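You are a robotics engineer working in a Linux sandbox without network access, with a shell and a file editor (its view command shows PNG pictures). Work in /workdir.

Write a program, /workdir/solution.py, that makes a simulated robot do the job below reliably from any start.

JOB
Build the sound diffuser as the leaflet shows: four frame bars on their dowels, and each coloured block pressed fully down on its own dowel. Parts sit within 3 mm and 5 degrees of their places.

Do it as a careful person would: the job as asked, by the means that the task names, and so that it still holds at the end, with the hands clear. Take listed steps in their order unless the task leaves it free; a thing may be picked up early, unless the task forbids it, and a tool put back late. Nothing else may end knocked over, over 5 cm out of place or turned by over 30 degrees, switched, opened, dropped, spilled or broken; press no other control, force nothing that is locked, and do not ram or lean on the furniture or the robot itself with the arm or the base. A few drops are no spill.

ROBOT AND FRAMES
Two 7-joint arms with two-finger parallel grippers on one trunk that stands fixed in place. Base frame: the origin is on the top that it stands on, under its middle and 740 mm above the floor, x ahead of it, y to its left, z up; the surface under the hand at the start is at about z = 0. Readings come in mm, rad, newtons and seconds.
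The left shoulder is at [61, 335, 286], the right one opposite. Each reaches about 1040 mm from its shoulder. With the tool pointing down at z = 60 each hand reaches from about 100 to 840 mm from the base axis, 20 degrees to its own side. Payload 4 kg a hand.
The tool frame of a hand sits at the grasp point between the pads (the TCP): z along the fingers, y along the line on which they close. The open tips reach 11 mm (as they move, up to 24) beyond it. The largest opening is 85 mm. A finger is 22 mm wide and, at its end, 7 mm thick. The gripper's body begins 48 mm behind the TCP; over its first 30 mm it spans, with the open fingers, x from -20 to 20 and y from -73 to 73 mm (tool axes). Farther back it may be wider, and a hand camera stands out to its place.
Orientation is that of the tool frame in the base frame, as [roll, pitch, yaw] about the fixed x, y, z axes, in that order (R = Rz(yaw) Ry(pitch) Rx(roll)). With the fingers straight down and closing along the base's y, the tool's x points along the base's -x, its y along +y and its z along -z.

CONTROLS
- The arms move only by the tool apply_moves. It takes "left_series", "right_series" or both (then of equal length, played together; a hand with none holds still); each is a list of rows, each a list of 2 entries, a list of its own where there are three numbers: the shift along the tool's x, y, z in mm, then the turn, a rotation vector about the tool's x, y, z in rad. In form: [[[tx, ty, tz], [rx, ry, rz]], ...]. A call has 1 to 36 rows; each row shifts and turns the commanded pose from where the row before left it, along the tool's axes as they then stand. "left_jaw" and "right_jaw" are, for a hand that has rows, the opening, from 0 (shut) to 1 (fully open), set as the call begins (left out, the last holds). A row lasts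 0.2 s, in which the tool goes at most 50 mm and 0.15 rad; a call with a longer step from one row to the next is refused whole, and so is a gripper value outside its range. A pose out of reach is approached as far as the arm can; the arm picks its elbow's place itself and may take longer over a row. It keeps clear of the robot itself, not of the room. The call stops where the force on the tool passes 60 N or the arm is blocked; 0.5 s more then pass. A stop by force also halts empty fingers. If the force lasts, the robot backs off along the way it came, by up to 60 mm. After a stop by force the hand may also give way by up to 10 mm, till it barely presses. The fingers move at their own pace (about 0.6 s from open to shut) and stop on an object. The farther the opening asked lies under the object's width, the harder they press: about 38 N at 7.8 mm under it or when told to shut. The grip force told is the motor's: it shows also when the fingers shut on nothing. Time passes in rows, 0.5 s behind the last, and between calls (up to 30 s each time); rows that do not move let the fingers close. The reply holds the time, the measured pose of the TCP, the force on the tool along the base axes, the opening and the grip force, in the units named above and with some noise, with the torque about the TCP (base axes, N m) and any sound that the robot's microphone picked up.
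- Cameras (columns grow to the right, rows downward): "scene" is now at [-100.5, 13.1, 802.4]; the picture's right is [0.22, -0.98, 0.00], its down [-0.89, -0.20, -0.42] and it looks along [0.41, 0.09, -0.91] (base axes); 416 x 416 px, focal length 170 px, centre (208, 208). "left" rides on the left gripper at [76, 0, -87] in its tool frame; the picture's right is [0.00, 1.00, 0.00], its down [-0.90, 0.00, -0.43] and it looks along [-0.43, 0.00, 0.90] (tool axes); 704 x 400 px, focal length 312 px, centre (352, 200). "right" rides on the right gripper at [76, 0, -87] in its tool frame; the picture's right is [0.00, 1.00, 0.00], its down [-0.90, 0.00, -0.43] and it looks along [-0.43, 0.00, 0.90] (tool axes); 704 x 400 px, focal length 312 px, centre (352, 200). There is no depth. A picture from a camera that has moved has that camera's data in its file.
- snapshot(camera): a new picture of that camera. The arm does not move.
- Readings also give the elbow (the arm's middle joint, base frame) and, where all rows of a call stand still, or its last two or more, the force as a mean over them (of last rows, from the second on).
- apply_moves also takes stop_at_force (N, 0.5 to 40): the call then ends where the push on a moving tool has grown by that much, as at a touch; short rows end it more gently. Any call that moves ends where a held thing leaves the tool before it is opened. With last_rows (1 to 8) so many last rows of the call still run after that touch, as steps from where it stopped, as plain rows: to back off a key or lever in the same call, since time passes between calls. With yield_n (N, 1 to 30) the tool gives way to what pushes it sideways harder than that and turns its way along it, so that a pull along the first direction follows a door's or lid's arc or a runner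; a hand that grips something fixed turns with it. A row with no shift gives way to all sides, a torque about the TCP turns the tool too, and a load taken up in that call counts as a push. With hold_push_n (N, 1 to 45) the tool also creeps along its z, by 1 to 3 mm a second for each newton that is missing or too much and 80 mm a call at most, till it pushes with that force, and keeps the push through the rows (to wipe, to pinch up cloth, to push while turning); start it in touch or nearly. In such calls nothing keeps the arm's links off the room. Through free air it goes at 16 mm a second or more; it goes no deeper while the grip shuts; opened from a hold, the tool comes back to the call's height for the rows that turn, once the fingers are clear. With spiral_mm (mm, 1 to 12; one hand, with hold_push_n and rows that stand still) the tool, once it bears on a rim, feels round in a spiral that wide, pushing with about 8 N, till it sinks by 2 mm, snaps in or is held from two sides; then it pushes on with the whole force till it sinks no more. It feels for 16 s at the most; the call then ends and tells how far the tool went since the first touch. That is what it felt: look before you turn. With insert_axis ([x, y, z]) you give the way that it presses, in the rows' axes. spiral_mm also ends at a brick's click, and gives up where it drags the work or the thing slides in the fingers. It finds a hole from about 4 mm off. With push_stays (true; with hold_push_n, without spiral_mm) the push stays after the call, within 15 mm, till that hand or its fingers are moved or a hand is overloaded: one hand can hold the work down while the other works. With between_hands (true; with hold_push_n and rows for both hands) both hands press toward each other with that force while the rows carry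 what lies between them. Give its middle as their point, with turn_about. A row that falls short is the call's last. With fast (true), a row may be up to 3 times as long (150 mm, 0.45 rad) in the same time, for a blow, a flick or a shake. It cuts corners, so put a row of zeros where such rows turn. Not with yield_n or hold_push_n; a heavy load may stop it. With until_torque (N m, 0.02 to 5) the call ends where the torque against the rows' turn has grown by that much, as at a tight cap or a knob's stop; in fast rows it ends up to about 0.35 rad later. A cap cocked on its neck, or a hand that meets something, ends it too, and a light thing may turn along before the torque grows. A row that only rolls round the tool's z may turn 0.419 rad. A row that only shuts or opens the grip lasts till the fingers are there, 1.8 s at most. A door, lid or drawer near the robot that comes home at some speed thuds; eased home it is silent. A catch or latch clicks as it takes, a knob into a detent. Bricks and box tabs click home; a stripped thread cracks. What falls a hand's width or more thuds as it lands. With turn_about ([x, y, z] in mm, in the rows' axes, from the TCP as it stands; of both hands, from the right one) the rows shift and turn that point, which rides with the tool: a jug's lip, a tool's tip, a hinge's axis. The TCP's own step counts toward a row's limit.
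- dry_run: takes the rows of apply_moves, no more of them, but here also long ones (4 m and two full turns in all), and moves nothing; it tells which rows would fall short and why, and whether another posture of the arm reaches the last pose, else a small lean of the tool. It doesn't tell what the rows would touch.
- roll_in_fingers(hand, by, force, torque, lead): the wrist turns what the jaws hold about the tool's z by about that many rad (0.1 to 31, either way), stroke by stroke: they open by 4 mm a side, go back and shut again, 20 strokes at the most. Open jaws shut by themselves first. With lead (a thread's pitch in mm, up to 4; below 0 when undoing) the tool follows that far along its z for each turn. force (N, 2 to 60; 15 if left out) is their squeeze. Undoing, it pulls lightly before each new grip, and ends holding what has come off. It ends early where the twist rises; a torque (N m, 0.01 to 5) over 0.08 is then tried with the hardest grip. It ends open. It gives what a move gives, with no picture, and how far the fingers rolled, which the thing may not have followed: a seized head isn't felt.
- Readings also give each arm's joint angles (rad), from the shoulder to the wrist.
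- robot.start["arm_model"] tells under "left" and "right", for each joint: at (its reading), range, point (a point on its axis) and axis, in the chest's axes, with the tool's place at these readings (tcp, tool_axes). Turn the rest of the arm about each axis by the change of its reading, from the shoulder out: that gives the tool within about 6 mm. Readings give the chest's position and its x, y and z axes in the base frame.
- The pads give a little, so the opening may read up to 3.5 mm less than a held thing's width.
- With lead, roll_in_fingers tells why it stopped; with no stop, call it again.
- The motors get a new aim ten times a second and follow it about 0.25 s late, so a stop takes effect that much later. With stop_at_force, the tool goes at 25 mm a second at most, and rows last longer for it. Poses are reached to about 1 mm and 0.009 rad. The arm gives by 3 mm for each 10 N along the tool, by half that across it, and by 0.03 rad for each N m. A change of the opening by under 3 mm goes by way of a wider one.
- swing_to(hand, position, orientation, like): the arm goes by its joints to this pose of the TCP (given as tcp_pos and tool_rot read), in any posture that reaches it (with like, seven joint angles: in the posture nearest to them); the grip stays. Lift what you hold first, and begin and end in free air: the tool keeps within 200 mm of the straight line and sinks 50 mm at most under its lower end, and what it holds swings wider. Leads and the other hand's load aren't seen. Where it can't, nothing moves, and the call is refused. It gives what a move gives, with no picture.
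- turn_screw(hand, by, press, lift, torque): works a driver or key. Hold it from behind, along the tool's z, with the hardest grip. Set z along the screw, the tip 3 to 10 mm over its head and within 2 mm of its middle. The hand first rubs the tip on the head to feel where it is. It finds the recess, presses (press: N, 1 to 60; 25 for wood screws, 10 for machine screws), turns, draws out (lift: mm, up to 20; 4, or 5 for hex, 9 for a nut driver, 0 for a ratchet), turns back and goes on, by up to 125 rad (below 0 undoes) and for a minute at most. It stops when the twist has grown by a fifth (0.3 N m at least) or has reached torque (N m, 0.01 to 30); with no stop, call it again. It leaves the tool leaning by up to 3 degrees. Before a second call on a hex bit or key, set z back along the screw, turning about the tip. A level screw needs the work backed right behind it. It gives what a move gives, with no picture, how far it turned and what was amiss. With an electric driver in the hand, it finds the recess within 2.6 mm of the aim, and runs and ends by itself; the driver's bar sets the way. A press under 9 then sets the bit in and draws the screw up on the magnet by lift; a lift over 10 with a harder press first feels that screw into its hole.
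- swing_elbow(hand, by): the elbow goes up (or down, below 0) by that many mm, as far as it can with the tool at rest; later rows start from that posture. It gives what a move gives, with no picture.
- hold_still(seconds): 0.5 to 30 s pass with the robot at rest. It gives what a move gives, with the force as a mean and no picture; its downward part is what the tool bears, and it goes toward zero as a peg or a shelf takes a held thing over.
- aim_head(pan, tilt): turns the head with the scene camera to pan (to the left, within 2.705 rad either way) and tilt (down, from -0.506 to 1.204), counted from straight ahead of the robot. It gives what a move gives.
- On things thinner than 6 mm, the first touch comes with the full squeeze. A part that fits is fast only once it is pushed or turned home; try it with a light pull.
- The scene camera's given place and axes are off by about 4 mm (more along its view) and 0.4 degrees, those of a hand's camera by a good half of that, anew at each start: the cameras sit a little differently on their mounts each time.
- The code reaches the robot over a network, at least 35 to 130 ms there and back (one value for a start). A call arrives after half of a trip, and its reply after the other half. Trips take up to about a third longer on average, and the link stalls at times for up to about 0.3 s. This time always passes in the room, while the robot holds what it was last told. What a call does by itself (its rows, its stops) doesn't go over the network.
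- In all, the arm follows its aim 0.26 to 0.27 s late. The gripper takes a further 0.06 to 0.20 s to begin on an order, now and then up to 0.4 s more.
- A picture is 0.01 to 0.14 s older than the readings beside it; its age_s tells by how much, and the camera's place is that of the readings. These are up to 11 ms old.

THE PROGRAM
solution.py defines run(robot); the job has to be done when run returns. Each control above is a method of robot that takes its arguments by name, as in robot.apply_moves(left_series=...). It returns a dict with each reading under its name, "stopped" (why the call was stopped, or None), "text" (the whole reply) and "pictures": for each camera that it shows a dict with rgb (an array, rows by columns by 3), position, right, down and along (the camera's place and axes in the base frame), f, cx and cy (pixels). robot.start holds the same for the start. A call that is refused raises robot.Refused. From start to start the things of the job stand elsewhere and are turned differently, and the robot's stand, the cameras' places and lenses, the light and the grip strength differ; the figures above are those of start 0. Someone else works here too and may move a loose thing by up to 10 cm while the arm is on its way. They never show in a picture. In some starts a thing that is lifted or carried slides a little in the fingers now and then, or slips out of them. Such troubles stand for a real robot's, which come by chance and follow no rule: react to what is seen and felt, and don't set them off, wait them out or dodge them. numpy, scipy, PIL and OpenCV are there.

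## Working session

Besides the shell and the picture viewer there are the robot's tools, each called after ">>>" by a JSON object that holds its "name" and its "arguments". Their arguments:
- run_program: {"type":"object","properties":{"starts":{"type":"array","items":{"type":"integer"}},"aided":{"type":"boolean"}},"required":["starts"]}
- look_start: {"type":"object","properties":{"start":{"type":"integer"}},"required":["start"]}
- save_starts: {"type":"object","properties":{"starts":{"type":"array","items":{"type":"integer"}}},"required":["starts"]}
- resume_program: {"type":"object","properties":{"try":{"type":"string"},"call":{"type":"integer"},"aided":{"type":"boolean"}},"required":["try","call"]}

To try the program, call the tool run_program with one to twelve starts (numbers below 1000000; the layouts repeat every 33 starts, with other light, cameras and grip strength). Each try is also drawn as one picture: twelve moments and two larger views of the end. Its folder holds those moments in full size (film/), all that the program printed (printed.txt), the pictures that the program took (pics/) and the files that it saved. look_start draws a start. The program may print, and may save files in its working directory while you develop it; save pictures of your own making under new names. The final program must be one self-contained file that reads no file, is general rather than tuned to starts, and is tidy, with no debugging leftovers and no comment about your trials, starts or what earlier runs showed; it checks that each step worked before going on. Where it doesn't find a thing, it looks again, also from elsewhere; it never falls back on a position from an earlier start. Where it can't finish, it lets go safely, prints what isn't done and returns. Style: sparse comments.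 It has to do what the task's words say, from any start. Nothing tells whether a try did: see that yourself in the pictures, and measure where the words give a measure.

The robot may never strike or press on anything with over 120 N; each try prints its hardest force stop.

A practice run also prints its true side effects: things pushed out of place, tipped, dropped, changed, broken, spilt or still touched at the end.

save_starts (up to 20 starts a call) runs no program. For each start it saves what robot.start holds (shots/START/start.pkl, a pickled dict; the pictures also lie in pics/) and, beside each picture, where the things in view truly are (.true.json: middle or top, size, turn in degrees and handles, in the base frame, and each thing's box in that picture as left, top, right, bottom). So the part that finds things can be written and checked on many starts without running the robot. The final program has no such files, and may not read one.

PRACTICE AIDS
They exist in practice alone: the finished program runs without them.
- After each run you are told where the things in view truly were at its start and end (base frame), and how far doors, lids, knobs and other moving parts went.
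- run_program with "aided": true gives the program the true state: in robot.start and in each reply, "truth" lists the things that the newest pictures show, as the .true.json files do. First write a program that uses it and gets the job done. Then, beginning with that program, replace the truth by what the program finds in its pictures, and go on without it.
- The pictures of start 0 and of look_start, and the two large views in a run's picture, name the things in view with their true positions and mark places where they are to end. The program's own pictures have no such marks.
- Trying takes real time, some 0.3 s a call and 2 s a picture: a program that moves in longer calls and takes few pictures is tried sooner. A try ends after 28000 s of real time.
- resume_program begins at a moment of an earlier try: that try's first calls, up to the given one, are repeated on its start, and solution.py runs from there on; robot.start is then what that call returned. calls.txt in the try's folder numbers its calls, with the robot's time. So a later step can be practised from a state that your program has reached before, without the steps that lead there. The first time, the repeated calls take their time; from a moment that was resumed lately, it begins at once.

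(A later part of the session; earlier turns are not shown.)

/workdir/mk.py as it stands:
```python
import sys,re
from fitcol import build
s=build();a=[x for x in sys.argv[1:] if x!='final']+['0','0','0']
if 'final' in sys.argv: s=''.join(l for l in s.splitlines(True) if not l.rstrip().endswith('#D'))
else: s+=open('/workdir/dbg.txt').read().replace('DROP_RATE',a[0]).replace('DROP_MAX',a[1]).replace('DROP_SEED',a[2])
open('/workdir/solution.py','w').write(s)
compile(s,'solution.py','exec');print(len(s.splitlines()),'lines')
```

```bash
cd /workdir && cat src/d_scene.py
```

```text
LEAFLET_SIZE, LEAFLET_LEAN = (40.0, 424.0, 320.0), 0.35
LEAST_MATCH, SURE_MATCH = 0.25, 0.48


def find_leaflets(views):
    """Boxes round the standing leaflets: a long white foot with white leaning back over it."""
    grid, half = ground_grid(((380, 680), (-700, 1100))), round(LEAFLET_SIZE[1] / 2 / CELL)

    def whiteness(heights):
        seen = sum(sample(np.dstack([v.odds["white"] * v.clear, v.clear]), v.project(grid + (z * LEAFLET_LEAN, 0, z)))
                   for v in views for z in heights)
        return seen[..., 0] / (seen[..., 1] + 0.1), seen[..., 1] > 0.9

    white, seen = whiteness((2,))
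    foot = cv2.filter2D(white, -1, np.float32([[-1] * 5 + [0] + [1] * 5]) / 5)
    foot = foot * (whiteness(range(10, 200, 20))[0] > 0.25) - np.float32(0.15) * seen
    shifts, scores, found = range(-12, 13), [], []
    for shift in shifts:
        line = cv2.line(np.zeros((2 * half + 1, 25), np.float32), (12 + shift, 0), (12 - shift, 2 * half), 1.0)
        scores.append(cv2.filter2D(foot, -1, line / line.sum(), borderType=cv2.BORDER_CONSTANT) - 0.001 * abs(shift))
    score, which = np.max(scores, 0), np.argmax(scores, 0)
    while score.max() > 0.04 and len(found) < 2:
        cell = np.unravel_index(score.argmax(), score.shape)
        T = flat(*grid[cell], shifts[which[cell]] / half) @ pose(turn=(0, LEAFLET_LEAN, 0))
        found.append(Box(T @ pose((LEAFLET_SIZE[0] / 2, 0, LEAFLET_SIZE[2] / 2)), LEAFLET_SIZE))
        score[abs(grid[..., 1] - grid[cell][1]) < LEAFLET_SIZE[1]] = 0
    return found


def behind(leaflets, part):
    places = [carry(inv(leaflet.T), part.middle) + (leaflet.size[0] / 2, 0, 0) for leaflet in leaflets]
    return any(x > -15 and abs(y) < LEAFLET_SIZE[1] / 2 + 5 for x, y, _ in places)


class Clutter(Box):
    """Whatever else lies on the table. Its height is not known, so it is shunned the more the lower one gets."""

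    def __init__(self, views, known):
        super().__init__(pose(), (4000, 4000, 100))
        grid, seen = ground_grid(TABLE_AREA), 0.3
        for view in views:
            shown = view.clear * (1 - view.cover(known, 3))
            seen = seen + sample(np.dstack([view.odds["table"] * shown, shown]), view.project(grid))
        covered = ndimage.binary_opening(seen[..., 0] < 0.25 * seen[..., 1], iterations=4)
        self.room = np.float32(CELL * ndimage.distance_transform_edt(~ndimage.binary_fill_holes(covered)))

    def distance(self, points):
        across = sample(self.room, (points[..., :2] - np.min(TABLE_AREA, 1)) / CELL + 0.5)
        return np.maximum(across, points[..., 2] / 6)


def dowel_marks(T, views, blockers):
    """How plainly a dowel's top shows on each of the 16 block positions."""
    marks = np.zeros((4, 4))
    for row, col in np.ndindex(4, 4):
        dowel, seen = Shape([], [((col - 1.5) * PITCH, (1.5 - row) * PITCH, 0)]), []
        for view in views:
            points, tangents, on_dowel = dowel.edges(T, view, blockers)
            if len(points):
                _, offset, strength, reach = find_edges(view, carry(T, points), tangents @ T[:3, :3].T, on_dowel, 1)
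                seen.extend(strength * (abs(offset) < reach))
        marks[row, col] = np.mean(seen) if seen else np.nan
    return marks


def orient_board(T, views, blockers):
    """Turns the board's frame so that its two empty positions lie as in the leaflet. Gives the margin too."""
    marks = dowel_marks(T, views, blockers)
    marks = np.nan_to_num(marks / np.nanmedian(marks), nan=0.5)
    empty = np.array([[kind is None for kind in row] for row in PATTERN])
    misfit = [marks[np.rot90(empty, k)].mean() for k in range(4)]
    return T @ flat(0, 0, 0, int(np.argmin(misfit)) * PI / 2), float(np.diff(np.sort(misfit))[0])


def find_board(views, filled=(), area=TABLE_AREA):
    """The board's pose up to a quarter turn, or None."""
    grid = ground_grid(area)
    kinds = {"board"} | {PLACES[i].kind for i in filled}
    for x, y, yaw in footprints(occupancy(views, kinds, (BOARD_TOP,), grid), grid, *SIZE["board"][:2], 0.35):
        return refine(flat(x, y, 0, yaw), Shape([PLATE]), views)[0]
    return None


def lean(part):
    return math.acos(min(1.0, abs(part.T[2, :3]).max()))


def rests(part):
    """Whether the part lies or stands flat on the table."""
    return lean(part) < 0.004 and abs(part.bottom) < 0.2


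def settled(part, known):
    """The poses near that of a leaning part in which it lies flat on something."""
    up = max((sign * axis for axis in part.T[:3, :3].T for sign in (1, -1)), key=lambda axis: axis[2])
    turn = np.cross(up, (0, 0, 1)) / np.sinc(lean(part) / PI)
    laid = part.at(pose(part.middle, turn) @ pose(-part.middle) @ part.T)
    heights = {0, DOWEL_TOP} | {round(box.top) for box in known if box.distance(part.middle) < 60}
    return [laid.at(raised(laid.T, z - laid.bottom)) for z in heights if abs(z - laid.bottom) < 9 and lean(part) < 0.5]


def fit_part(part, views, blockers, reaches=(6, 4, 2.5, 1.5), rim=1.0):
    """Fits a loose part to the pictures. Gives it with how well it matches, from 0 to 1."""
    upward = abs(part.T[2, :3]) > 0.7
    freedom = (*np.where(upward, 0, 20), *np.where(upward, 0.5, 0))
    if not rests(part):
        freedom = np.multiply((1, 1, 1, 0.015, 0.015, 0.015), len(views))
    T, support, _ = refine(part.T, plain(part), views, blockers, freedom, reaches)
    inside, outside = colour_match(part.at(T), views, blockers)
    sunk = np.clip(-part.at(T).bottom / 12 - 0.15, 0, 1)
    return part.at(T), support * max(0.0, inside - rim * outside) * (1 - sunk)


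def in_sight(part, views, blockers):
    points = part.surface(20)[0]
    return any(view.shows(points, blockers).mean() > 0.7 for view in views)


def overlap(a, b):
    return gap(a.T, b.T) < 200 and b.distance(a.surface(9)[0]).min() < -4


def on_table(views, kind, stance, grid):
    """Where a part may rest on the table in this stance, the likeliest first."""
    length, width, height = abs(stance[:3, :3] @ SIZE[kind]).round()
    filled = occupancy(views, [kind], (2, height / 2, height - 2), grid)
    for x, y, yaw in footprints(filled, grid, length, width, 0.15):
        yield standing(kind, stance, x, y, yaw)


def tumbled(views, kind, known, near):
    """Where a part may lean on other things or lie on them, round the given boxes."""
    images = [cv2.GaussianBlur(unexplained(view, kind, known), (0, 0), 1.5) for view in views]
    grid = ground_grid(TABLE_AREA)[::2, ::2]
    cells = np.array([grid + (0, 0, z) for z in (15, 35, 60, 90, 125)])
    votes = sum(sample(image, view.project(cells)) for view, image in zip(views, images))
    votes = ndimage.gaussian_filter(votes, (0, 1.2, 1.2))
    votes *= np.min([box.distance(cells[0]) for box in near], 0) < 70
    part, rng = Box(np.eye(4), SIZE[kind], kind), np.random.default_rng(0)
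    while votes.max() > 0.3:
        seed = cells[np.unravel_index(votes.argmax(), votes.shape)]
        votes[np.linalg.norm(cells - seed, axis=-1) < 55] = 0
        sights = sorted((np.linalg.norm(view.eye - seed), i) for i, view in enumerate(views) if view.shows(seed[None]))
        solid = [TABLE] + [box for box in known if box.distance(seed) < part.size.max()]
        poses = np.array([pose(seed)] * 20)
        for spread, swing in ((12, 2), (12, 0.6), (9, 0.4), (7, 0.25), (5, 0.15), (3, 0.1), (2, 0.06), (1.5, 0.03)):
            trials = np.repeat(poses, 20, 0)
            trials[:, :3, :3] = trials[:, :3, :3] @ Rotation.from_rotvec(rng.normal(0, swing, (400, 3))).as_matrix()
            trials[:, :3, 3] += rng.normal(0, spread, (400, 3))
            trials = np.vstack([poses, trials])
            points = part.surface(30)[0] @ trials[:, :3, :3].transpose(0, 2, 1) + trials[:, None, :3, 3]
            score = 15 * len(sights[:6]) * np.min([box.distance(points).min(1) for box in solid], 0).clip(max=0)
            for distance, i in sights[:6]:
                score += distance ** 2 * coverage(part, trials, views[i], images[i], 10)
            poses = trials[np.argsort(-score)[:20]]
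        yield part.at(poses[0])


def find_parts(views, wanted, known, leaflets, near=(), doubt=lambda part: 0):
    """The loose parts in the pictures, with their matches. wanted gives their number by kind.

    With near, the boxes round which a part may have fallen, they are sought in any pose, else only upright.
    """
    grid, candidates, solid = ground_grid(TABLE_AREA), [], [*known, *COLUMNS]
    for kind, count in wanted.items():
        searches = [(on_table(views, kind, STANCES[0], grid), count + 7)]
        if near and kind not in ("bar", "white"):
            searches.append((on_table(views, kind, STANCES[1], grid), count + 7))
        if near:
            searches.append((itertools.islice(tumbled(views, kind, known, near), count + 4), count + 2))
        for parts, limit in searches:
            free = (p for p in parts if not behind(leaflets, p) and not any(overlap(p, box) for box in solid))
            candidates += [fit_part(part, views, known) for part in itertools.islice(free, limit)]
    candidates += [fit_part(laid, views, known) for part, _ in candidates if not rests(part)
                   for laid in settled(part, known)]
    ranks = {part: match - doubt(part) + 0.06 * rests(part) + 0.06 * (lean(part) < 0.06) for part, match in candidates}
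    found = {}
    for part in sorted(ranks, key=ranks.get, reverse=True):
        if ranks[part] > 0.2 and sum(p.kind == part.kind for p in found) < wanted[part.kind]:
            if not any(overlap(part, box) for box in [*found, *solid]):
                part, match = fit_part(part, views, [*known, *found], (4, 2.5, 1.5))
                if match - doubt(part) > LEAST_MATCH:
                    found[part] = match - doubt(part)
    return found


def sides(part):
    """The poses that look the same but for where the holes are."""
    alike = [stance for stance in STANCES if np.allclose(abs(stance[:3, :3]) @ part.size, part.size, atol=2)]
    return [part.at(part.T @ stance) for stance in alike]


def hole_sight(part, view, blockers):
    """How large each of the part's holes would appear."""
    ray = view.eye - holes(part)
    distance = np.linalg.norm(ray, axis=1)
    facing = -ray @ part.T[:3, 2] / distance
    return view.shows(holes(part), blockers) * (facing > 0.3) * facing * (300 / distance) ** 2


def hole_mark(part, views, blockers):
    """How far shade or tint at the part's holes differ from the face round them, and how well they were seen."""
    spokes = np.array([(math.cos(a), math.sin(a), 0) for a in np.arange(24) * PI / 12]) @ part.T[:3, :3].T
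    marks, weights = [], []
    for view in views:
        for hole, weight in zip(holes(part), hole_sight(part, view, blockers)):
            rings = hole + np.multiply.outer((1, 2, 3, 6.5), spokes)
            r, g, b = np.moveaxis(np.log(sample(view.image, view.project(rings)) + 8), -1, 0)
            excess = [shade[:3] - shade[:3].clip(shade[3].min(), shade[3].max()) for shade in ((r + g + b) / 3, r - b)]
            marks.append(np.sqrt(np.mean(np.square(excess), (1, 2)).max()))
            weights.append(weight)
    return np.average([0.04, *marks], weights=[0.15, *weights]), sum(weights)


def fit_held(held, view, known):
    """How the part sits in the fingers, where it may have slid or turned, and the share of its edges met."""
    image, closing = np.maximum(unexplained(view, held.kind, known), -0.15), abs(held.T[1, :3]) > 0.7
    slant = np.clip(-view.tool[2, 0], -0.4, 0.4)
    slides = {(3 * round(share * slant * z / 3), 0, z) for z in range(-24, 37, 4) for share in (0, 0.7, 1.4)}
    tilts = ((0, 0.002), (0, 0.1), (0.14, 0.1), (-0.14, 0.1), (0.3, 0.1), (-0.3, 0.1))
    guesses = [((0, 0, 0), 0, 0.002, 0.7)] + [(slide, *tilt, 5) for slide in sorted(slides) for tilt in tilts]
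    pivot, poses, measures = pose((0, 0, 12)), [], []
    for slide, tilt, swing, give in guesses:
        guess = view.tool @ pivot @ pose(slide, (0, tilt, 0)) @ inv(pivot) @ held.T
        freedom = (*np.where(closing, 1, give), *np.where(closing, swing, 0.008))
        T, support, count = refine(guess, plain(held), [view], known, freedom, (3, 2, 1.3, 0.9, 0.6))
        poses.append(inv(view.tool) @ T)
        x, _, z = (inv(pivot) @ poses[-1] @ inv(held.T) @ pivot)[:3, 3]
        astray = abs(x - np.clip(x, *sorted((0, slant * max(z, 0)))))
        doubt = (0.11 * (give > 1) + 0.2 * swing + 0.15 * angle(poses[-1], held.T)
                 + 0.008 * astray + 0.002 * (abs(x) + max(0, -z)))
        measures.append((support, count, coverage(held, [T], view, image, 6)[0], doubt))
    support, count, covered, doubt = np.transpose(measures)
    edges = (support - 0.44) * (0.55 + 0.45 * count / max(count.max(), 1))
    best = np.argmax(edges + 0.27 * covered / max(covered.max(), 1e-6) - doubt)
    note("  held", holes(held.at(poses[best])).mean(0) - holes(held).mean(0), Rotation.from_matrix((poses[best] @ inv(held.T))[:3, :3]).as_rotvec(degrees=True), support[0], support[best], "SLIP" * int(best > 0))  #D
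    return held.at(poses[best]), support[best]
```

```bash
cd /workdir && cat src/f_rig.py; cat src/c_find.py; cat dbg.txt
```

```text
PARK = {"left": pointing(230, 620, 400, PI + 0.8), "right": pointing(230, -620, 400, PI - 0.8)}


class Setback(Exception):
    """A step did not go as planned."""


def steps_along(start, path, step, turn=0.14):
    """The start and the poses after it at which the rows of a move end."""
    poses = [start]
    for goal in path:
        start = poses[-1]
        shift, spin = carry(inv(start), goal[:3, 3]), Rotation.from_matrix((inv(start) @ goal)[:3, :3]).as_rotvec()
        count = math.ceil(max(np.linalg.norm(shift) / step, np.linalg.norm(spin) / turn) - 1e-4)
        poses += [start @ pose(shift * i / count, spin * i / count) for i in range(1, count + 1)]
    return poses


def rows_between(poses):
    changes = [inv(a) @ b for a, b in zip(poses, poses[1:])]
    return [[T[:3, 3].tolist(), Rotation.from_matrix(T[:3, :3]).as_rotvec().tolist()] for T in changes]


class Rig:
    """The robot, working with one hand at a time while the other is parked."""

    def __init__(self, robot):
        self.robot, self.reading = robot, robot.start
        self.cameras = {hand: Camera(hand) for hand in HANDS}
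        self.shift = {hand: np.zeros(3) for hand in HANDS}
        self.hand = self.aim = self.held = None
        self.stops, self.heard, self.safe_height = [], "", SAFE_HEIGHT

    def read(self, name):
        return self.reading[f"{self.hand}_{name}"]

    def measured(self):
        T = pose(self.read("tcp_pos"))
        T[:3, :3] = Rotation.from_euler("xyz", self.read("tool_rot")).as_matrix()
        return T

    @property
    def tool(self):
        """Where the tool is, in the same terms as its camera's pictures."""
        return pose(self.shift[self.hand]) @ self.measured()

    def holds(self):
        return self.held is not None and abs(self.read("width") + 1 - grip_width(self.held)) < 3

    def check_hold(self):
        if self.held and not self.holds():
            raise Setback(f"the {self.held.kind} part slipped out")

    def begin(self):
        for self.hand in HANDS:
            self.aim = self.measured()
            x, _, z = self.aim[:3, 3]
            self.move(pose((min(450 - x, 0), 0, 400 - z)) @ self.aim, opening=85)
        for self.hand in reversed(HANDS):
            self.swing_home()

    def swing_home(self):
        """Brings the arm to its parking pose in a known posture, if the robot finds a way."""
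        park = PARK[self.hand]
        try:
            self.reading = self.robot.swing_to(
                hand=self.hand, position=park[:3, 3].tolist(), like=[float(q) for q in joints(self.hand, park)[0]],
                orientation=Rotation.from_matrix(park[:3, :3]).as_euler("xyz").tolist())
            self.aim = park
        except self.robot.Refused:
            self.travel(park)

    def use(self, hand):
        if hand != self.hand:
            self.park()
            self.hand, self.aim = hand, PARK[hand]

    def park(self):
        if gap(self.aim, PARK[self.hand]) > 1:
            self.move(*route(self.hand, self.aim, PARK[self.hand], None, 2 * SAFE_HEIGHT))
            self.swing_home()

    def move(self, *path, opening=None, step=40, rest=0, **options):
        """Moves straight from pose to pose. Tells whether the arm got there unhindered."""
        poses = steps_along(self.aim, path, step)
        poses += poses[-1:] * rest
        if opening is not None:
            options[self.hand + "_jaw"] = min(1.0, opening / 85)
        for first in range(0, len(poses) - 1, 36):
            stretch = poses[first:first + 37]
            try:
                self.reading = self.robot.apply_moves(**{self.hand + "_series": rows_between(stretch)}, **options)
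            except self.robot.Refused as why:
                raise Setback(f"a move was refused: {why}") from why
            start, self.aim = self.aim, stretch[-1]
            self.heard += str(self.reading.get("heard", ""))
            trace(self, options)  #D
            if "on the row's line" in self.reading["text"] and gap(start, self.aim) > 0.1:
                way = (self.aim - start)[:3, 3] / gap(start, self.aim)
                self.aim = pose(way * ((self.measured() - self.aim)[:3, 3] @ way)) @ self.aim
                return False
            if self.reading["stopped"] or any("out of reach" in key for key in self.reading):
                self.aim = self.measured()
                return False
        if np.linalg.norm(self.read("wrist_force")) < 3:
            self.stops.append((self.measured(), self.aim))
        return True

    def placing(self, point, spot):
        """The aim that brings a point riding with the tool to the spot, allowing for the arm's recent errors."""
        errors = [carry(got, point) - carry(aim, point) for got, aim in self.stops[-4:]
                  if gap(aim, self.aim) < 25 and angle(aim, self.aim) < 1e-4]
        error = self.shift[self.hand] + (np.mean(errors, 0) if errors else 0)
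        return pose(spot - error - carry(self.aim, point)) @ self.aim

    def bring(self, point, spot, **options):
        return self.move(self.placing(point, spot), **options)

    def over(self, tool, least=50):
        return hover(tool, self.held, self.safe_height, least)

    def travel(self, goal, **options):
        if not self.move(*route(self.hand, self.aim, goal, self.held, self.safe_height), **options):
            self.check_hold()
            raise Setback("the arm was held up on its way")
        if gap(self.measured(), goal) > 5 or angle(self.measured(), goal) > 0.025:
            self.aim = self.measured()
            self.move(goal)

    def rise(self):
        if outline(self.aim, self.held)[:, 2].min() < self.safe_height - 5:
            way = [backed_off(self.aim, by) for by in (7, 20, 45)]
            self.move(*way, self.over(way[-1], 0))

    def set_jaws(self, opening):
        self.move(opening=opening, rest=4)

    def can_follow(self, path):
        try:
            reply = self.robot.dry_run(**{self.hand + "_series": rows_between(steps_along(self.aim, path, 400, 1.0))})
        except self.robot.Refused:
            return True
        if any("fall short" in key for key in reply): note("DRY", reply["text"][:300])  #D
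        return not any("fall short" in key for key in reply)

    def look(self):
        picture = self.robot.snapshot(camera=self.hand)["pictures"][self.hand]
        links = arm_links(self.robot.start["arm_model"], self.reading)
        view = View(picture, self.cameras[self.hand], self.read("width"), links)
        self.shift[self.hand] = view.tool[:3, 3] - self.read("tcp_pos")
        keep(self, view)  #D
        return view

    def look_from(self, goal):
        """A picture of the table from this pose, with whatever the hand holds masked out."""
        self.travel(goal, opening=None if self.held else 85)
        view = self.look()
        if self.held:
            view.clear *= 1 - view.cover([self.held.at(view.tool @ self.held.T)], 4)
        return view

    def look_round(self, point, heights=(290, 290, 290), turns=(1.7, 0, -1.7)):
        return [self.look_from(overlook(self.hand, point, z, turn)) for z, turn in zip(heights, turns)]


TABLE_AREA = ((-10.0, 650.0), (-540.0, 700.0))
CELL = 3.0
ON_TABLE = (20, 20, 0, 0, 0, 0.5)


def ground_grid(area):
    return np.stack(np.meshgrid(np.arange(*area[0], CELL), np.arange(*area[1], CELL), [0.0]), -1)[:, :, 0]


def around(point, radius):
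    return [(max(c - radius, low), min(c + radius, high)) for c, (low, high) in zip(point, TABLE_AREA)]


def occupancy(views, kinds, heights, grid):
    """How well the pictures agree that these colours fill the column over each cell."""
    agree, doubt = 0, 0.4
    for view in views:
        own = sum(view.odds[k] for k in kinds)
        hiding = sum(view.odds[k] for k in STEPS if k not in kinds)
        evidence = np.dstack([own, 1 - own - 0.85 * hiding]) * view.clear[..., None]
        column = np.array([sample(evidence, view.project(grid + (0, 0, z))) for z in heights])
        against = column[..., 1].max(0)
        agree, doubt = agree + column[..., 0].mean(0) * (1 - against), doubt + against
    return agree / (agree + doubt)


def footprints(filled, grid, length, width, least):
    """Places for a rectangle in an occupancy map that score at least so much, best first, as (x, y, yaw)."""
    radius = math.ceil((math.hypot(length, width) / 2 + 12) / CELL)
    y, x = np.mgrid[-radius:radius + 1, -radius:radius + 1] * CELL
    period = PI / 2 if length == width else PI
    yaws = np.linspace(0, period, math.ceil(period * length / 9), endpoint=False)
    scores = []
    for yaw in yaws:
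        c, s = math.cos(yaw), math.sin(yaw)
        out = np.maximum(abs(c * x + s * y) - length / 2, abs(c * y - s * x) - width / 2)
        inside, ring = np.clip(-out / CELL, 0, 1), np.clip(np.minimum(out, 11 - out) / CELL, 0, 1)
        kernel = np.float32(inside / inside.sum() - ring / ring.sum())
        scores.append(cv2.filter2D(filled, -1, kernel))
    best, which = np.max(scores, 0), np.argmax(scores, 0)
    while best.max() > least:
        cell = np.unravel_index(best.argmax(), best.shape)
        yaw = yaws[which[cell]]
        yield (*grid[cell][:2], yaw)
        best[Box(flat(*grid[cell], yaw), (1.5 * length, 1.5 * width, 1)).distance(grid) < 0] = 0


class Shape:
    """Rigidly joined boxes and bare dowels, in their own frame."""

    def __init__(self, boxes, dowels=()):
        self.boxes, self.dowels = boxes, np.reshape(dowels, (-1, 3))

    def edges(self, T, view, blockers):
        """Visible edge points and directions in the shape's frame, and which are on dowels."""
        eye = carry(inv(T), view.eye)
        step = max(4.0, np.linalg.norm(eye) / 60)
        lines = [box.edges(eye, step) + (np.array(i),) for i, box in enumerate(self.boxes)]
        turns = np.arange(10) * PI / 5
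        spokes = np.column_stack([np.cos(turns), np.sin(turns), 0 * turns])
        for dowel in self.dowels:
            top = np.array([*dowel[:2], DOWEL_TOP])
            lines.append((top + DOWEL_RADIUS * spokes, np.cross((0, 0, 1), spokes), None, -1))
        points, tangents = (np.vstack([line[i] for line in lines]) for i in (0, 1))
        owner = np.concatenate([np.full(len(line[0]), line[3]) for line in lines])
        keep = view.shows(carry(T, points), blockers)
        for i, box in enumerate(self.boxes):
            keep &= (owner == i) | ~box.hides(eye, points, 1.0 if i else -1.0)
        return points[keep], tangents[keep], owner[keep] < 0


def plain(part):
    return Shape([part.at(np.eye(4))])


def assembly(filled):
    dowels = [hole for i, place in enumerate(PLACES) if i not in filled for hole in holes(place)]
    return Shape([PLATE] + [PLACES[i] for i in filled], dowels)


def find_edges(view, points, tangents, dowel, reach):
    """For model edge points: the picture's normals, the offsets to the nearest edges (px), their strengths."""
    pixels = view.project(points)
    along = view.project(points + tangents) - pixels
    along /= np.linalg.norm(along, axis=1, keepdims=True) + 1e-9
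    normal = np.column_stack([-along[:, 1], along[:, 0]])
    reach = np.maximum(1.2, reach * view.f / np.linalg.norm(points - view.eye, axis=1))[:, None]
    steps = np.arange(-math.ceil(reach.max() * 1.4) - 1, math.ceil(reach.max() * 1.4) + 1.1, 0.5)
    line = pixels[:, None] + steps[:, None] * normal[:, None]
    profile = sum(sample(view.image, line + side * along[:, None]) for side in (-0.8, 0, 0.8)) / 3
    change = (profile[:, 2:] - profile[:, :-2]) / np.sqrt(profile.mean((1, 2), keepdims=True) + 20)
    slope = np.where(dowel[:, None], np.maximum(-change.sum(2), 0) / math.sqrt(3), np.linalg.norm(change, axis=2))
    middle, steps = slope[:, 1:-1], steps[2:-2]
    peaks = (middle >= slope[:, :-2]) & (middle > slope[:, 2:])
    score = peaks * np.sqrt(middle) * np.exp(-(steps / reach) ** 2)
    rows, best = np.arange(len(points)), score.argmax(1)
    before, peak, after = (slope[rows, best + i] for i in range(3))
    offset = steps[best] + 0.25 * np.clip((after - before) / np.maximum(2 * peak - before - after, 1e-6), -1, 1)
    return normal, offset, np.clip(peak * (score.max(1) > 0) - 0.15, 0, 1), reach[:, 0]


def refine(T, shape, views, blockers=(), freedom=ON_TABLE, reaches=(6, 4, 2.5, 1.5, 1), camera=None):
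    """Moves the shape till its edges meet those in the pictures. Gives the pose and the share of edges met.

    freedom holds the expected errors along and about the shape's axes; with camera, its mount is fitted too.
    """
    scale = np.array([*freedom, *((2.5,) * 3 + (0.005,) * 3 if camera else (0,) * 6)], float)
    moved, support, count = np.zeros(12), 0.0, 0
    visible = []
    for i, reach in enumerate(reaches):
        if i in (0, 2):
            visible = [(view, *shape.edges(T, view, blockers)) for view in views]
        rows = []
        for view, points, tangents, dowel in (v for v in visible if len(v[1])):
            world = carry(T, points)
            normal, offset, strength, width = find_edges(view, world, tangents @ T[:3, :3].T, dowel, reach)
            q = carry(inv(view.T), world)
            pull = np.column_stack([normal, -(normal * q[:, :2]).sum(1) / q[:, 2]]) * view.f / q[:, 2:]
            own = pull @ view.T[:3, :3].T @ T[:3, :3]
            rows.append(np.column_stack([own, np.cross(points, own), -pull, -np.cross(q, pull), offset,
                                         strength * np.where(dowel, reach < 3, 1), width]))
        if not rows:
            return T, 0.0, 0
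        rows = np.vstack(rows)
        slopes, (offset, strength, width) = rows[:, :12] * scale, rows[:, 12:].T
        step = np.zeros(12)
        for narrowing in (0.8, 0.5, 0.4):
            weight = strength / (1 + ((offset - slopes @ step) / (narrowing * width)) ** 2)
            step = np.linalg.solve((slopes.T * weight) @ slopes + np.eye(12), (slopes.T * weight) @ offset - moved)
        moved += step
        support = float(np.mean((abs(offset - slopes @ step) < 0.8 * width) * np.minimum(1, 3 * strength)))
        step, count = step * scale, len(rows)
        T = T @ pose(step[:3], step[3:6])
        if camera:
            camera.error = camera.error @ pose(step[6:9], step[9:])
    return T, support, count


def colour_match(part, views, blockers=()):
    """How much of the part's visible surface has its colour, and how much of the rim just outside it."""
    inner = Box(part.T, part.size - 5).surface(7)
    inside, outside = [], []
    for view in views:
        points = inner[0][((view.eye - inner[0]) * inner[1]).sum(1) > 0]
        rim, _, outline = Box(part.T, part.size + 9).edges(view.eye, 7)
        for twin in (box for box in blockers if box.kind == part.kind):
            outline &= ~twin.hides(view.eye, 2 * rim - view.eye, 1.5)
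        for found, spots in ((inside, points), (outside, rim[outline])):
            found.extend(sample(view.odds[part.kind], view.project(spots))[view.shows(spots, blockers)])
    return (float(np.mean(inside)), float(np.mean(outside))) if len(inside) > 12 and outside else (0.0, 0.0)


def unexplained(view, kind, known):
    """Above 0 where the picture has this colour and no known thing accounts for it, below 0 where it lacks it."""
    odds = view.odds[kind] - 0.5
    hidden = view.cover([box for box in known if box.kind in STEPS]) * (odds < 0)
    return odds * view.clear * (1 - 0.6 * hidden) * (1 - view.cover([box for box in known if box.kind == kind], 2))


def coverage(part, poses, view, image, step):
    """For each pose, the sum of the image over the part's silhouette."""
    points, normals = part.at(np.eye(4)).surface(step, centred=True)
    local = inv(view.T) @ np.asarray(poses)
    turn = local[:, :3, :3].transpose(0, 2, 1)
    q = points @ turn + local[:, None, :3, 3]
    area = np.maximum(-(q * (normals @ turn)).sum(-1), 0) / np.maximum(q[..., 2], 20) ** 3
    return (area * sample(image, view.project(q, np.eye(4)))).sum(1)


import pickle
LOG = None
KEPT = []
np.set_printoptions(precision=2, suppress=True, linewidth=200)


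def note(*a):
    global LOG
    LOG = LOG or open("log.txt", "w")
    f = lambda x: round(float(x), 2) if isinstance(x, (float, np.floating)) else tuple(f(y) for y in x) if isinstance(x, tuple) else x
    print(*[f(x) for x in a], file=LOG, flush=True)


def trace(rig, options):
    r = rig.reading
    ex = {k: v for k, v in r.items() if k not in rig.robot.start and "joints allow" not in k and "mean force" not in k and k not in ("truth", "stops so far")}
    goal = rig.aim
    T = rig.measured()
    note("      mv", r["time"], rig.hand[0], goal[:3, 3].round(1), "e", (T[:3, 3] - goal[:3, 3]).round(1), (1000 * Rotation.from_matrix(T[:3, :3] @ goal[:3, :3].T).as_rotvec()).round(),
         "F", rig.read("wrist_force"), "w", rig.read("width"), "q3", rig.read("joint angles")[2], (r["stopped"] or "")[:75], {k: str(v)[:60] for k, v in ex.items() if "stopped" not in k} or "")


def keep(rig, view):
    import sys
    fr = sys._getframe()
    while fr and not isinstance(fr.f_locals.get("self"), (Job, Bench)):
        fr = fr.f_back
    j = fr.f_locals["self"] if fr else None
    j = getattr(j, "bench", j)
    bx = lambda p: p and (p.T.copy(), p.size, p.kind)
    st = j and dict(board=j.board, filled=list(j.filled), loose=[bx(p) for p in j.loose], held=bx(rig.held), leaflets=[bx(p) for p in j.leaflets])
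    KEPT.append(dict(jpg=cv2.imencode(".png", view.rgb)[1], given=view.given, f=view.f, hand=rig.hand, state=st,
                     reading={k: v for k, v in rig.reading.items() if k not in ("pictures", "truth")}))
    note("    pic", len(KEPT) - 1)


def dump(job):
    pickle.dump(dict(views=KEPT, model=job.rig.robot.start["arm_model"], cams={h: (c.error, c.table) for h, c in job.rig.cameras.items()}), open("views.pkl", "wb"))


DROP = DROP_RATE


def inject(job):
    import atexit
    atexit.register(lambda: dump(job))
    rig, rng = job.rig, np.random.default_rng(int(job.rig.robot.start["left_tcp_pos"][0] * 10) + DROP_SEED)
    travel, count = rig.travel, {}

    def dropping(goal, **options):
        if rig.held and rng.random() < DROP and count.get(len(job.bench.filled), 0) < 1 and sum(count.values()) < DROP_MAX:
            count[len(job.bench.filled)] = 1
            poses = steps_along(rig.aim, route(rig.hand, rig.aim, goal, rig.held, rig.safe_height), 40)
            k = int(rng.integers(1, len(poses)))
            if rng.random() < 0.3:
                k = len(poses) - 1
            note("INJECT", k, len(poses), poses[k][:3, 3])
            print("DROP", rig.held.kind, end=" ")
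            if k > 1:
                rig.move(*poses[1:k])
            rig.move(*poses[k:k + 4], opening=grip_width(rig.held) + 12, rest=3)
            rig.check_hold()
        travel(goal, **options)
    rig.travel = dropping
```

```bash
cd /workdir && cat t30.py t13.py lg.sh mkres.py; ls runs | tail -15; grep -h "  press" runs/026_start*/log.txt runs/025_start*/log.txt | awk '{print}' | head -120 | cut -c1-100
```

```text
import glob,re,numpy as np,os
rows=[]
for f in sorted(glob.glob('runs/0[12]*/log.txt')):
    if int(f[5:8])<16: continue
    L=open(f).read().splitlines();cur=None
    for l in L:
        if l.startswith('PLAN'): cur=dict(run=f[5:-8],kind=l.split()[1],press=[],taps=0,down=[],seated=[]);rows.append(cur)
        elif cur is None: continue
        elif l.startswith('  press'):
            m=re.match(r'  press (\S+) (.*?)\s*\[(.*?)\] \[(.*?)\]',l);cur['press'].append((float(m[1]),'snap' in m[2],eval(m[3])[2],np.round(np.linalg.norm(eval(m[4])[:2]),2)))
        elif l.startswith('  tap'): cur['taps']+=1
        elif l.startswith('  down'): cur['down'].append(float(l.split()[1]))
        elif l.startswith('  RESID'): cur['resid']=l[l.index('['):l.index(']')+1]
        elif l.startswith('  seated') and len(cur['seated'])<2: cur['seated'].append(l[l.index(']')+1:].split()[0])
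for kind in ('bar','white','orange','teal','black'):
    B=[r for r in rows if r['kind']==kind and r['press']]
    h=np.array([r['press'][-1][0] for r in B])
    print(kind,len(B),'snap',sum(r['press'][-1][1] for r in B),'taps',sum(r['taps']>0 for r in B),'height pct',np.percentile(h,[0,5,50,95,100]).round(1),'npress',np.bincount([len(r['press']) for r in B]))
    for r in B:
        if r['taps'] or r['press'][-1][0]>1.5 or (kind!='bar' and not r['press'][-1][1]): print('  ',r['run'],r['taps'],r['down'],[(a,int(b),c,float(d)) for a,b,c,d in r['press']],r.get('resid'),r['seated'])
from dev import *
import types
def job_at(R,i):
    v=R[i]
    j=Job(types.SimpleNamespace(start={}));b=j.bench;j.rig.hand=v.hand
    b.board,b.filled,b.loose,b.leaflets=v.board,list(v.filled),v.loose,v.leaflets
    k=next(R[i] for i in range(14,40) if len(R[i].loose)>=18)
    b.overview=[R[k] for k in range(14)];b.clutter=Clutter(b.overview,k.loose+k.built)
    return j
def chain(j,p):
    t=time.time();out=[];saved=[(o,o.T) for o in j.bench.loose];ok=False
    for n in range(10):
        plan=next(filter(None,j.moves(p.kind)),None)
        if not plan:out.append('NONE');break
        out.append(f"{'' if plan.part is p else plan.part.kind+'-'}{'push-'*isinstance(plan,Shove)}{plan.hand[0]}{flips_needed(plan.part)}>{flips_needed(plan.part.at(plan.target))}({plan.cost:.1f})");plan.part.T=plan.target
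        if plan.place is not None:ok=True;break
    for o,T in saved:o.T=T
    print(p.kind,p.middle.round(),round(yaw_of(p.T),2),' '.join(out),round(time.time()-t),flush=True);return ok
if __name__=='__main__':
    R=Run(sys.argv[1]);j=job_at(R,int(sys.argv[2]));rng=np.random.default_rng(1);kind=sys.argv[3]
    p=[q for q in j.bench.loose if q.kind==kind][0]
    j.bench.loose=[q for q in j.bench.loose if q.kind!=kind or q is p]
    if not int(sys.argv[4]):chain(j,p)
    for trial in range(int(sys.argv[4])):
        while True:
            q=standing(kind,STANCES[rng.choice([0,3,4,5] if kind=='bar' else [1,2,3,4,5])],rng.uniform(0,560),rng.uniform(-450,500),rng.uniform(0,6.3))
            c=clearance(q.surface(9)[0],j.bench.obstacles(p)[1:])
            if -1<c<8 and j.bench.clutter.distance(q.corners()).min()>0 and not behind(j.bench.leaflets,q) and min(robot_room(h,q.surface(9)[0]) for h in HANDS)>-15:break
        p.T=q.T;chain(j,p)
#!/bin/bash
# lg.sh run pattern
grep -E "${2:-^PLAN|SETBACK|INJECT|refound|gone|holes|SLIP|BANNED}" /workdir/runs/$1/log.txt | sed -e 's/array//g; s/  */ /g; s/\[ /[/g; s/\.\([] ,]\)/\1/g' | cut -c1-${3:-150}
# mkres.py RUN PIC [extra code]: debug build that takes the bench's state from a picture of an earlier try
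from t13 import *
import base64,zlib,os
os.system('python mk.py')
R=Run(sys.argv[1]);i=int(sys.argv[2]);j=job_at(R,i);b=j.bench;d=R.D['views'][i]
st=dict(d['state'],hand=d['hand'],model=R.D['model'],cams=R.D['cams'],room=b.clutter.room.astype(np.float16))
blob=base64.b64encode(zlib.compress(pickle.dumps(st))).decode()
extra=sys.argv[3] if len(sys.argv)>3 else 'pass'
open('solution.py','a').write(f'''

import base64, zlib
ST = pickle.loads(zlib.decompress(base64.b64decode("{blob}")))
def _survey(b):
    rig = b.rig
    rig.robot.start["arm_model"] = ST["model"]
    rig.hand = ST["hand"]; rig.aim = rig.measured()
    for h, (e, t) in ST["cams"].items(): rig.cameras[h].error, rig.cameras[h].table = e, t
    b.board, b.filled = ST["board"], ST["filled"]
    b.loose, b.leaflets = [Box(*x) for x in ST["loose"]], [Box(*x) for x in ST["leaflets"]]
    b.clutter = Clutter.__new__(Clutter); Box.__init__(b.clutter, pose(), (4000, 4000, 100)); b.clutter.room = ST["room"].astype(np.float32)
    b.latest = [rig.look()]
    import sys
    job = sys._getframe(1).f_locals["self"]
    {extra}
Bench.survey = _survey
Rig.begin = lambda self: None
''')
022_start7
023_start12
024_start26
025_start1
025_start10
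025_start13
025_start25
025_start3
025_start6
026_start0
026_start15
026_start17
026_start21
026_start4
026_start9
  press -0.12  [0.0, -3.7, 6.2] [-0.05, 0.05, 0.14]
  press -0.91  [-1.5, 1.5, 15.4] [-0.19, -0.01, -0.01]
  press -3.24  [-2.8, -0.7, 4.7] [-0.01, -0.18, -0.01]
  press -1.14  [-2.1, 1.5, 6.4] [-0.02, -0.07, -0.03]
  press -0.88  [-1.2, 2.3, 8.3] [0.13, 0.04, -0.11]
  press -0.76  [-1.4, 1.2, 5.4] [0.01, 0.11, -0.01]
  press -0.5  [0.8, 2.2, 10.4] [0.05, 0.06, 0.0]
  press 0.41 snap [-3.3, 2.1, 10.7] [0.09, 0.08, -0.05]
  press -0.1 snap [1.3, -0.6, 7.7] [-0.05, 0.1, 0.06]
  press 1.14 snap [-1.2, 1.0, 11.4] [0.12, -0.03, 0.02]
  press -0.26 snap [-1.7, 0.9, 6.9] [0.1, 0.01, -0.02]
  press -0.96 snap [-2.9, -2.2, 4.2] [-0.07, 0.04, -0.07]
  press -0.97 snap [-0.3, 1.0, 5.2] [0.02, 0.01, -0.02]
  press -0.31 snap [-3.0, -6.3, 7.9] [-0.02, 0.04, -0.04]
  press -0.66 snap [-3.5, 0.1, 5.6] [-0.08, 0.01, 0.03]
  press -1.04 snap [0.3, 2.5, 6.3] [0.12, 0.07, -0.04]
  press -1.51 snap [0.8, -2.2, -0.6] [-0.15, -0.09, -0.01]
  press -1.11 snap [-2.9, 1.1, 11.6] [0.02, -0.11, -0.01]
  press -0.78 snap [-3.8, 1.7, 7.9] [0.05, -0.04, 0.03]
  press -0.46 snap [-2.1, 0.4, 10.2] [0.02, 0.19, -0.01]
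  press -0.5 snap [-0.9, 0.3, 8.5] [0.07, 0.21, 0.0]
  press 0.5  [-1.3, -3.1, 6.4] [0.15, 0.05, 0.08]
  press 0.61  [-2.5, 1.6, 14.9] [0.17, -0.02, 0.05]
  press 0.38  [-1.6, 2.5, 11.5] [0.12, 0.11, 0.0]
  press -0.06  [-0.7, -0.6, 8.9] [0.01, 0.03, 0.05]
  press 0.57 snap [-4.6, -3.2, 11.5] [-0.01, 0.24, 0.01]
  press -0.25 snap [-2.1, 3.3, 16.5] [0.05, 0.11, 0.04]
  press -0.1 snap [-5.4, 3.2, 12.8] [0.06, -0.01, -0.02]
  press 0.42 snap [-3.0, 1.0, 15.9] [-0.16, 0.02, 0.02]
  press -0.17 snap [-1.2, -0.6, 18.7] [-0.04, 0.08, 0.02]
  press -0.39 snap [-2.1, -3.2, 9.9] [-0.2, 0.07, -0.07]
  press -0.51 snap [-0.3, 3.5, 6.3] [0.04, 0.11, 0.0]
  press -1.64 snap [-2.4, 5.1, 5.1] [-0.07, -0.02, -0.11]
  press -0.47 snap [-0.7, 0.4, 9.5] [0.05, 0.17, 0.03]
  press -0.09 snap [-2.9, 0.7, 8.3] [-0.14, 0.19, -0.05]
  press -1.06 snap [-4.2, -2.9, 12.8] [-0.32, 0.11, 0.0]
  press 0.25 snap [-2.7, -2.9, 3.2] [0.16, -0.04, 0.02]
  press -1.02 snap [-4.6, 2.8, 10.4] [-0.01, 0.09, 0.03]
  press 0.11  [-0.8, -7.9, 12.9] [-0.05, 0.1, -0.05]
  press -0.82  [0.3, 1.9, 8.9] [-0.04, 0.05, 0.0]
  press -2.24  [-0.9, 1.1, 8.4] [0.01, -0.2, 0.22]
  press -1.26  [1.1, -2.6, 1.4] [-0.02, 0.0, 0.02]
  press -1.26  [0.0, -0.9, 11.5] [0.02, 0.08, 0.07]
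  press -0.27 snap [-1.2, -2.4, 6.3] [-0.08, 0.08, 0.03]
  press -0.32 snap [-2.1, 0.3, 9.0] [-0.12, 0.12, -0.02]
  press 0.75 snap [-2.9, 3.3, 10.1] [0.21, 0.09, -0.02]
  press -0.75 snap [-1.6, 1.5, 9.0] [0.11, 0.08, -0.04]
  press 0.4 snap [-0.5, 0.5, 10.6] [0.03, -0.11, 0.03]
  press 0.66 snap [-0.5, -3.9, 12.8] [-0.21, 0.12, 0.03]
  press 0.39 snap [-2.4, -6.8, 15.2] [-0.12, 0.05, -0.05]
  press -0.01 snap [-1.9, -3.4, 11.5] [-0.11, -0.01, 0.01]
  press 0.9 snap [-1.2, 0.4, 10.2] [0.0, -0.03, 0.04]
  press -0.95 snap [-5.6, 0.1, 11.7] [-0.03, 0.05, -0.04]
  press 0.44 snap [0.0, 0.7, 13.0] [0.23, 0.08, 0.02]
  press 0.32 snap [-3.8, 4.5, 18.8] [-0.01, 0.2, -0.07]
  press -0.07 snap [2.0, 1.9, 9.3] [0.2, 0.04, 0.02]
  press -1.67 snap [-1.9, 4.7, 5.3] [0.19, -0.12, 0.0]
  press 0.48  [0.2, -2.8, 5.0] [0.0, -0.01, 0.0]
  press 0.51  [-0.4, -3.2, 6.9] [-0.14, 0.08, 0.0]
  press -0.31  [-1.9, -0.7, 12.5] [0.04, 0.12, 0.05]
  press -0.77  [0.3, -0.6, 5.3] [-0.05, -0.08, 0.09]
  press -0.12 snap [1.1, 3.0, 8.6] [-0.03, 0.04, -0.02]
  press -0.11 snap [0.3, 1.7, 12.2] [-0.05, 0.09, 0.04]
  press -0.66 snap [-4.2, 1.2, 10.0] [0.2, 0.26, 0.05]
  press -0.15 snap [-0.1, 0.5, 5.0] [-0.02, 0.09, 0.0]
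  press -0.28 snap [-0.9, -1.0, 5.8] [-0.13, 0.02, -0.01]
  press -0.68 snap [-1.4, -0.1, 5.0] [0.07, 0.04, 0.01]
  press -0.03 snap [1.1, -2.2, 4.9] [0.06, 0.07, 0.01]
  press 0.4  [-2.9, 0.3, -0.3] [0.02, 0.17, 0.04]
  press -1.3 snap [-4.6, 1.5, 7.4] [0.03, 0.18, 0.01]
  press 0.33 snap [-3.1, -0.6, 5.6] [-0.04, 0.04, -0.02]
  press -0.57 snap [-2.8, -2.8, 1.8] [-0.03, 0.06, 0.05]
  press -0.69 snap [-2.6, -2.2, 4.4] [-0.13, -0.1, -0.05]
  press 0.42 snap [0.2, -1.2, 5.0] [0.03, -0.02, 0.02]
  press 0.48 snap [1.8, -0.3, 6.4] [-0.14, 0.03, -0.03]
  press -0.44 snap [-3.5, -2.9, 4.2] [0.01, 0.05, -0.07]
  press -0.5  [-1.0, -2.8, 7.6] [0.09, 0.02, 0.0]
  press -2.03  [-0.3, -1.1, 2.4] [-0.05, -0.04, -0.02]
  press -2.03  [-1.5, -3.9, 15.0] [-0.16, 0.05, 0.0]
  press -0.14  [-0.8, 1.3, 10.3] [0.12, 0.0, -0.02]
  press -0.54  [-2.5, -0.3, 8.6] [-0.07, -0.06, -0.04]
  press -0.32 snap [2.0, 2.3, 8.2] [0.07, 0.1, 0.04]
  press -0.75 snap [-2.7, 0.9, 13.3] [-0.05, 0.05, 0.02]
  press 0.86 snap [0.4, -1.5, 12.0] [0.01, 0.03, 0.03]
  press 0.22 snap [-1.0, -1.0, 12.5] [0.05, 0.16, 0.01]
  press -0.76 snap [-2.3, -2.1, 6.4] [-0.08, -0.05, -0.05]
  press 0.0 snap [-2.0, -3.5, 8.9] [-0.11, 0.0, 0.01]
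  press -0.8 snap [-0.3, 1.6, 6.6] [0.04, -0.06, 0.05]
  press 0.33 snap [-2.5, 0.9, 1.1] [0.08, 0.1, -0.06]
  press -0.19 snap [0.3, -0.2, 1.2] [0.03, 0.02, 0.02]
  press 0.54 snap [2.0, 0.9, 5.1] [0.01, 0.03, -0.04]
  press -0.35 snap [-3.6, -5.5, 10.2] [-0.04, 0.1, 0.04]
  press -0.17 snap [-2.6, -3.3, 4.5] [0.04, 0.05, 0.03]
  press -0.59 snap [-1.1, 2.9, 8.6] [0.01, 0.0, 0.02]
  press -0.08 snap [-2.4, -3.4, 6.3] [-0.08, 0.04, -0.04]
  press -0.09  [-0.4, -2.4, 5.8] [-0.18, 0.03, -0.07]
  press -0.43  [1.1, -0.2, 3.7] [0.13, -0.04, -0.13]
  press -0.53  [-1.2, 0.9, 17.3] [0.06, 0.01, -0.07]
  press -2.1  [-1.0, -0.7, 5.8] [0.08, -0.07, -0.07]
  press -1.85  [-2.9, -4.3, 10.0] [-0.01, 0.17, 0.04]
  press 0.08 snap [-0.7, 5.4, 14.3] [0.07, 0.07, -0.07]
  press 0.45 snap [-2.5, -4.7, 11.0] [-0.08, 0.07, -0.02]
  press 0.68 snap [-1.9, -0.9, 11.0] [0.0, -0.2, -0.01]
  press -0.26 snap [-0.6, 0.2, 6.4] [0.04, 0.03, 0.02]
  press -0.36 snap [0.8, -4.9, 4.1] [-0.25, -0.05, -0.05]
  press 0.0 snap [-3.5, 0.4, 13.2] [0.01, -0.09, 0.04]
  press -0.82 snap [-3.0, -0.4, 8.2] [-0.08, 0.07, -0.04]
  press -0.0 snap [-2.0, 0.6, 9.6] [0.02, 0.26, 0.0]
  press 0.2 snap [-2.5, -3.3, 12.3] [-0.06, 0.08, 0.0]
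  press -0.84 snap [-3.1, -2.6, 8.6] [0.02, 0.24, 0.08]
  press -0.02 snap [-1.1, -0.6, 14.1] [-0.06, -0.01, -0.09]
  press -2.14 snap [-1.4, 2.7, 5.3] [-0.05, 0.01, 0.0]
  press -0.58 snap [-2.1, 2.7, 10.8] [0.07, 0.04, -0.03]
  press 0.49  [1.1, 3.3, 3.6] [0.35, -0.04, -0.02]
  press -0.7 snap [0.4, 3.8, 9.3] [0.12, 0.01, -0.11]
  press 0.13  [-1.8, -5.9, 12.9] [-0.1, 0.06, 0.01]
  press 0.18  [2.2, -0.4, 5.8] [0.05, 0.03, -0.13]
  press -0.0  [-0.3, 0.7, 8.5] [-0.01, 0.1, -0.22]
  press 0.64  [-2.5, 3.0, 16.8] [0.02, 0.05, 0.03]
  press -0.39 snap [1.2, 0.7, 0.3] [-0.01, -0.05, 0.01]
```

```bash
cd /workdir && ls runs/026_start9 runs/026_start9/film | head -40; cat t23.py; python t23.py 026 2>&1 | tail -20
```

```text
runs/026_start9:
calls.txt
film
film.png
log.txt
pics
printed.txt
solution.py
views.pkl

runs/026_start9/film:
00_0s.png
01_45s.png
02_98s.png
03_139s.png
04_202s.png
05_284s.png
06_441s.png
07_610s.png
08_767s.png
09_898s.png
10_1106s.png
11_1245s.png
import glob,re,sys,numpy as np
for d in sorted(glob.glob('runs/%s*'%sys.argv[1])):
    L=[l for l in open(d+'/log.txt') if l.startswith('  seated')][-18:]
    if len(L)<18:continue
    r=[re.match(r'  seated (\d+) \[(.*?)\] (\S+) (\S+) (\S+) (\S+)',l) for l in L]
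    off=[float(m[3]) for m in r];print(d[5:],'max off',max(off),'black',off[-3:],'least support',min(float(m[4]) for m in r),'taps',sum(l.startswith('  tap') for l in open(d+'/log.txt')))
026_start15 max off 2.47 black [1.93, 0.61, 1.22] least support 0.85 taps 30
026_start21 max off 3.72 black [0.64, 0.33, 3.72] least support 0.86 taps 4
026_start4 max off 12.16 black [1.27, 0.78, 2.27] least support 0.89 taps 0
026_start9 max off 1.98 black [0.87, 1.24, 0.71] least support 0.93 taps 5
```

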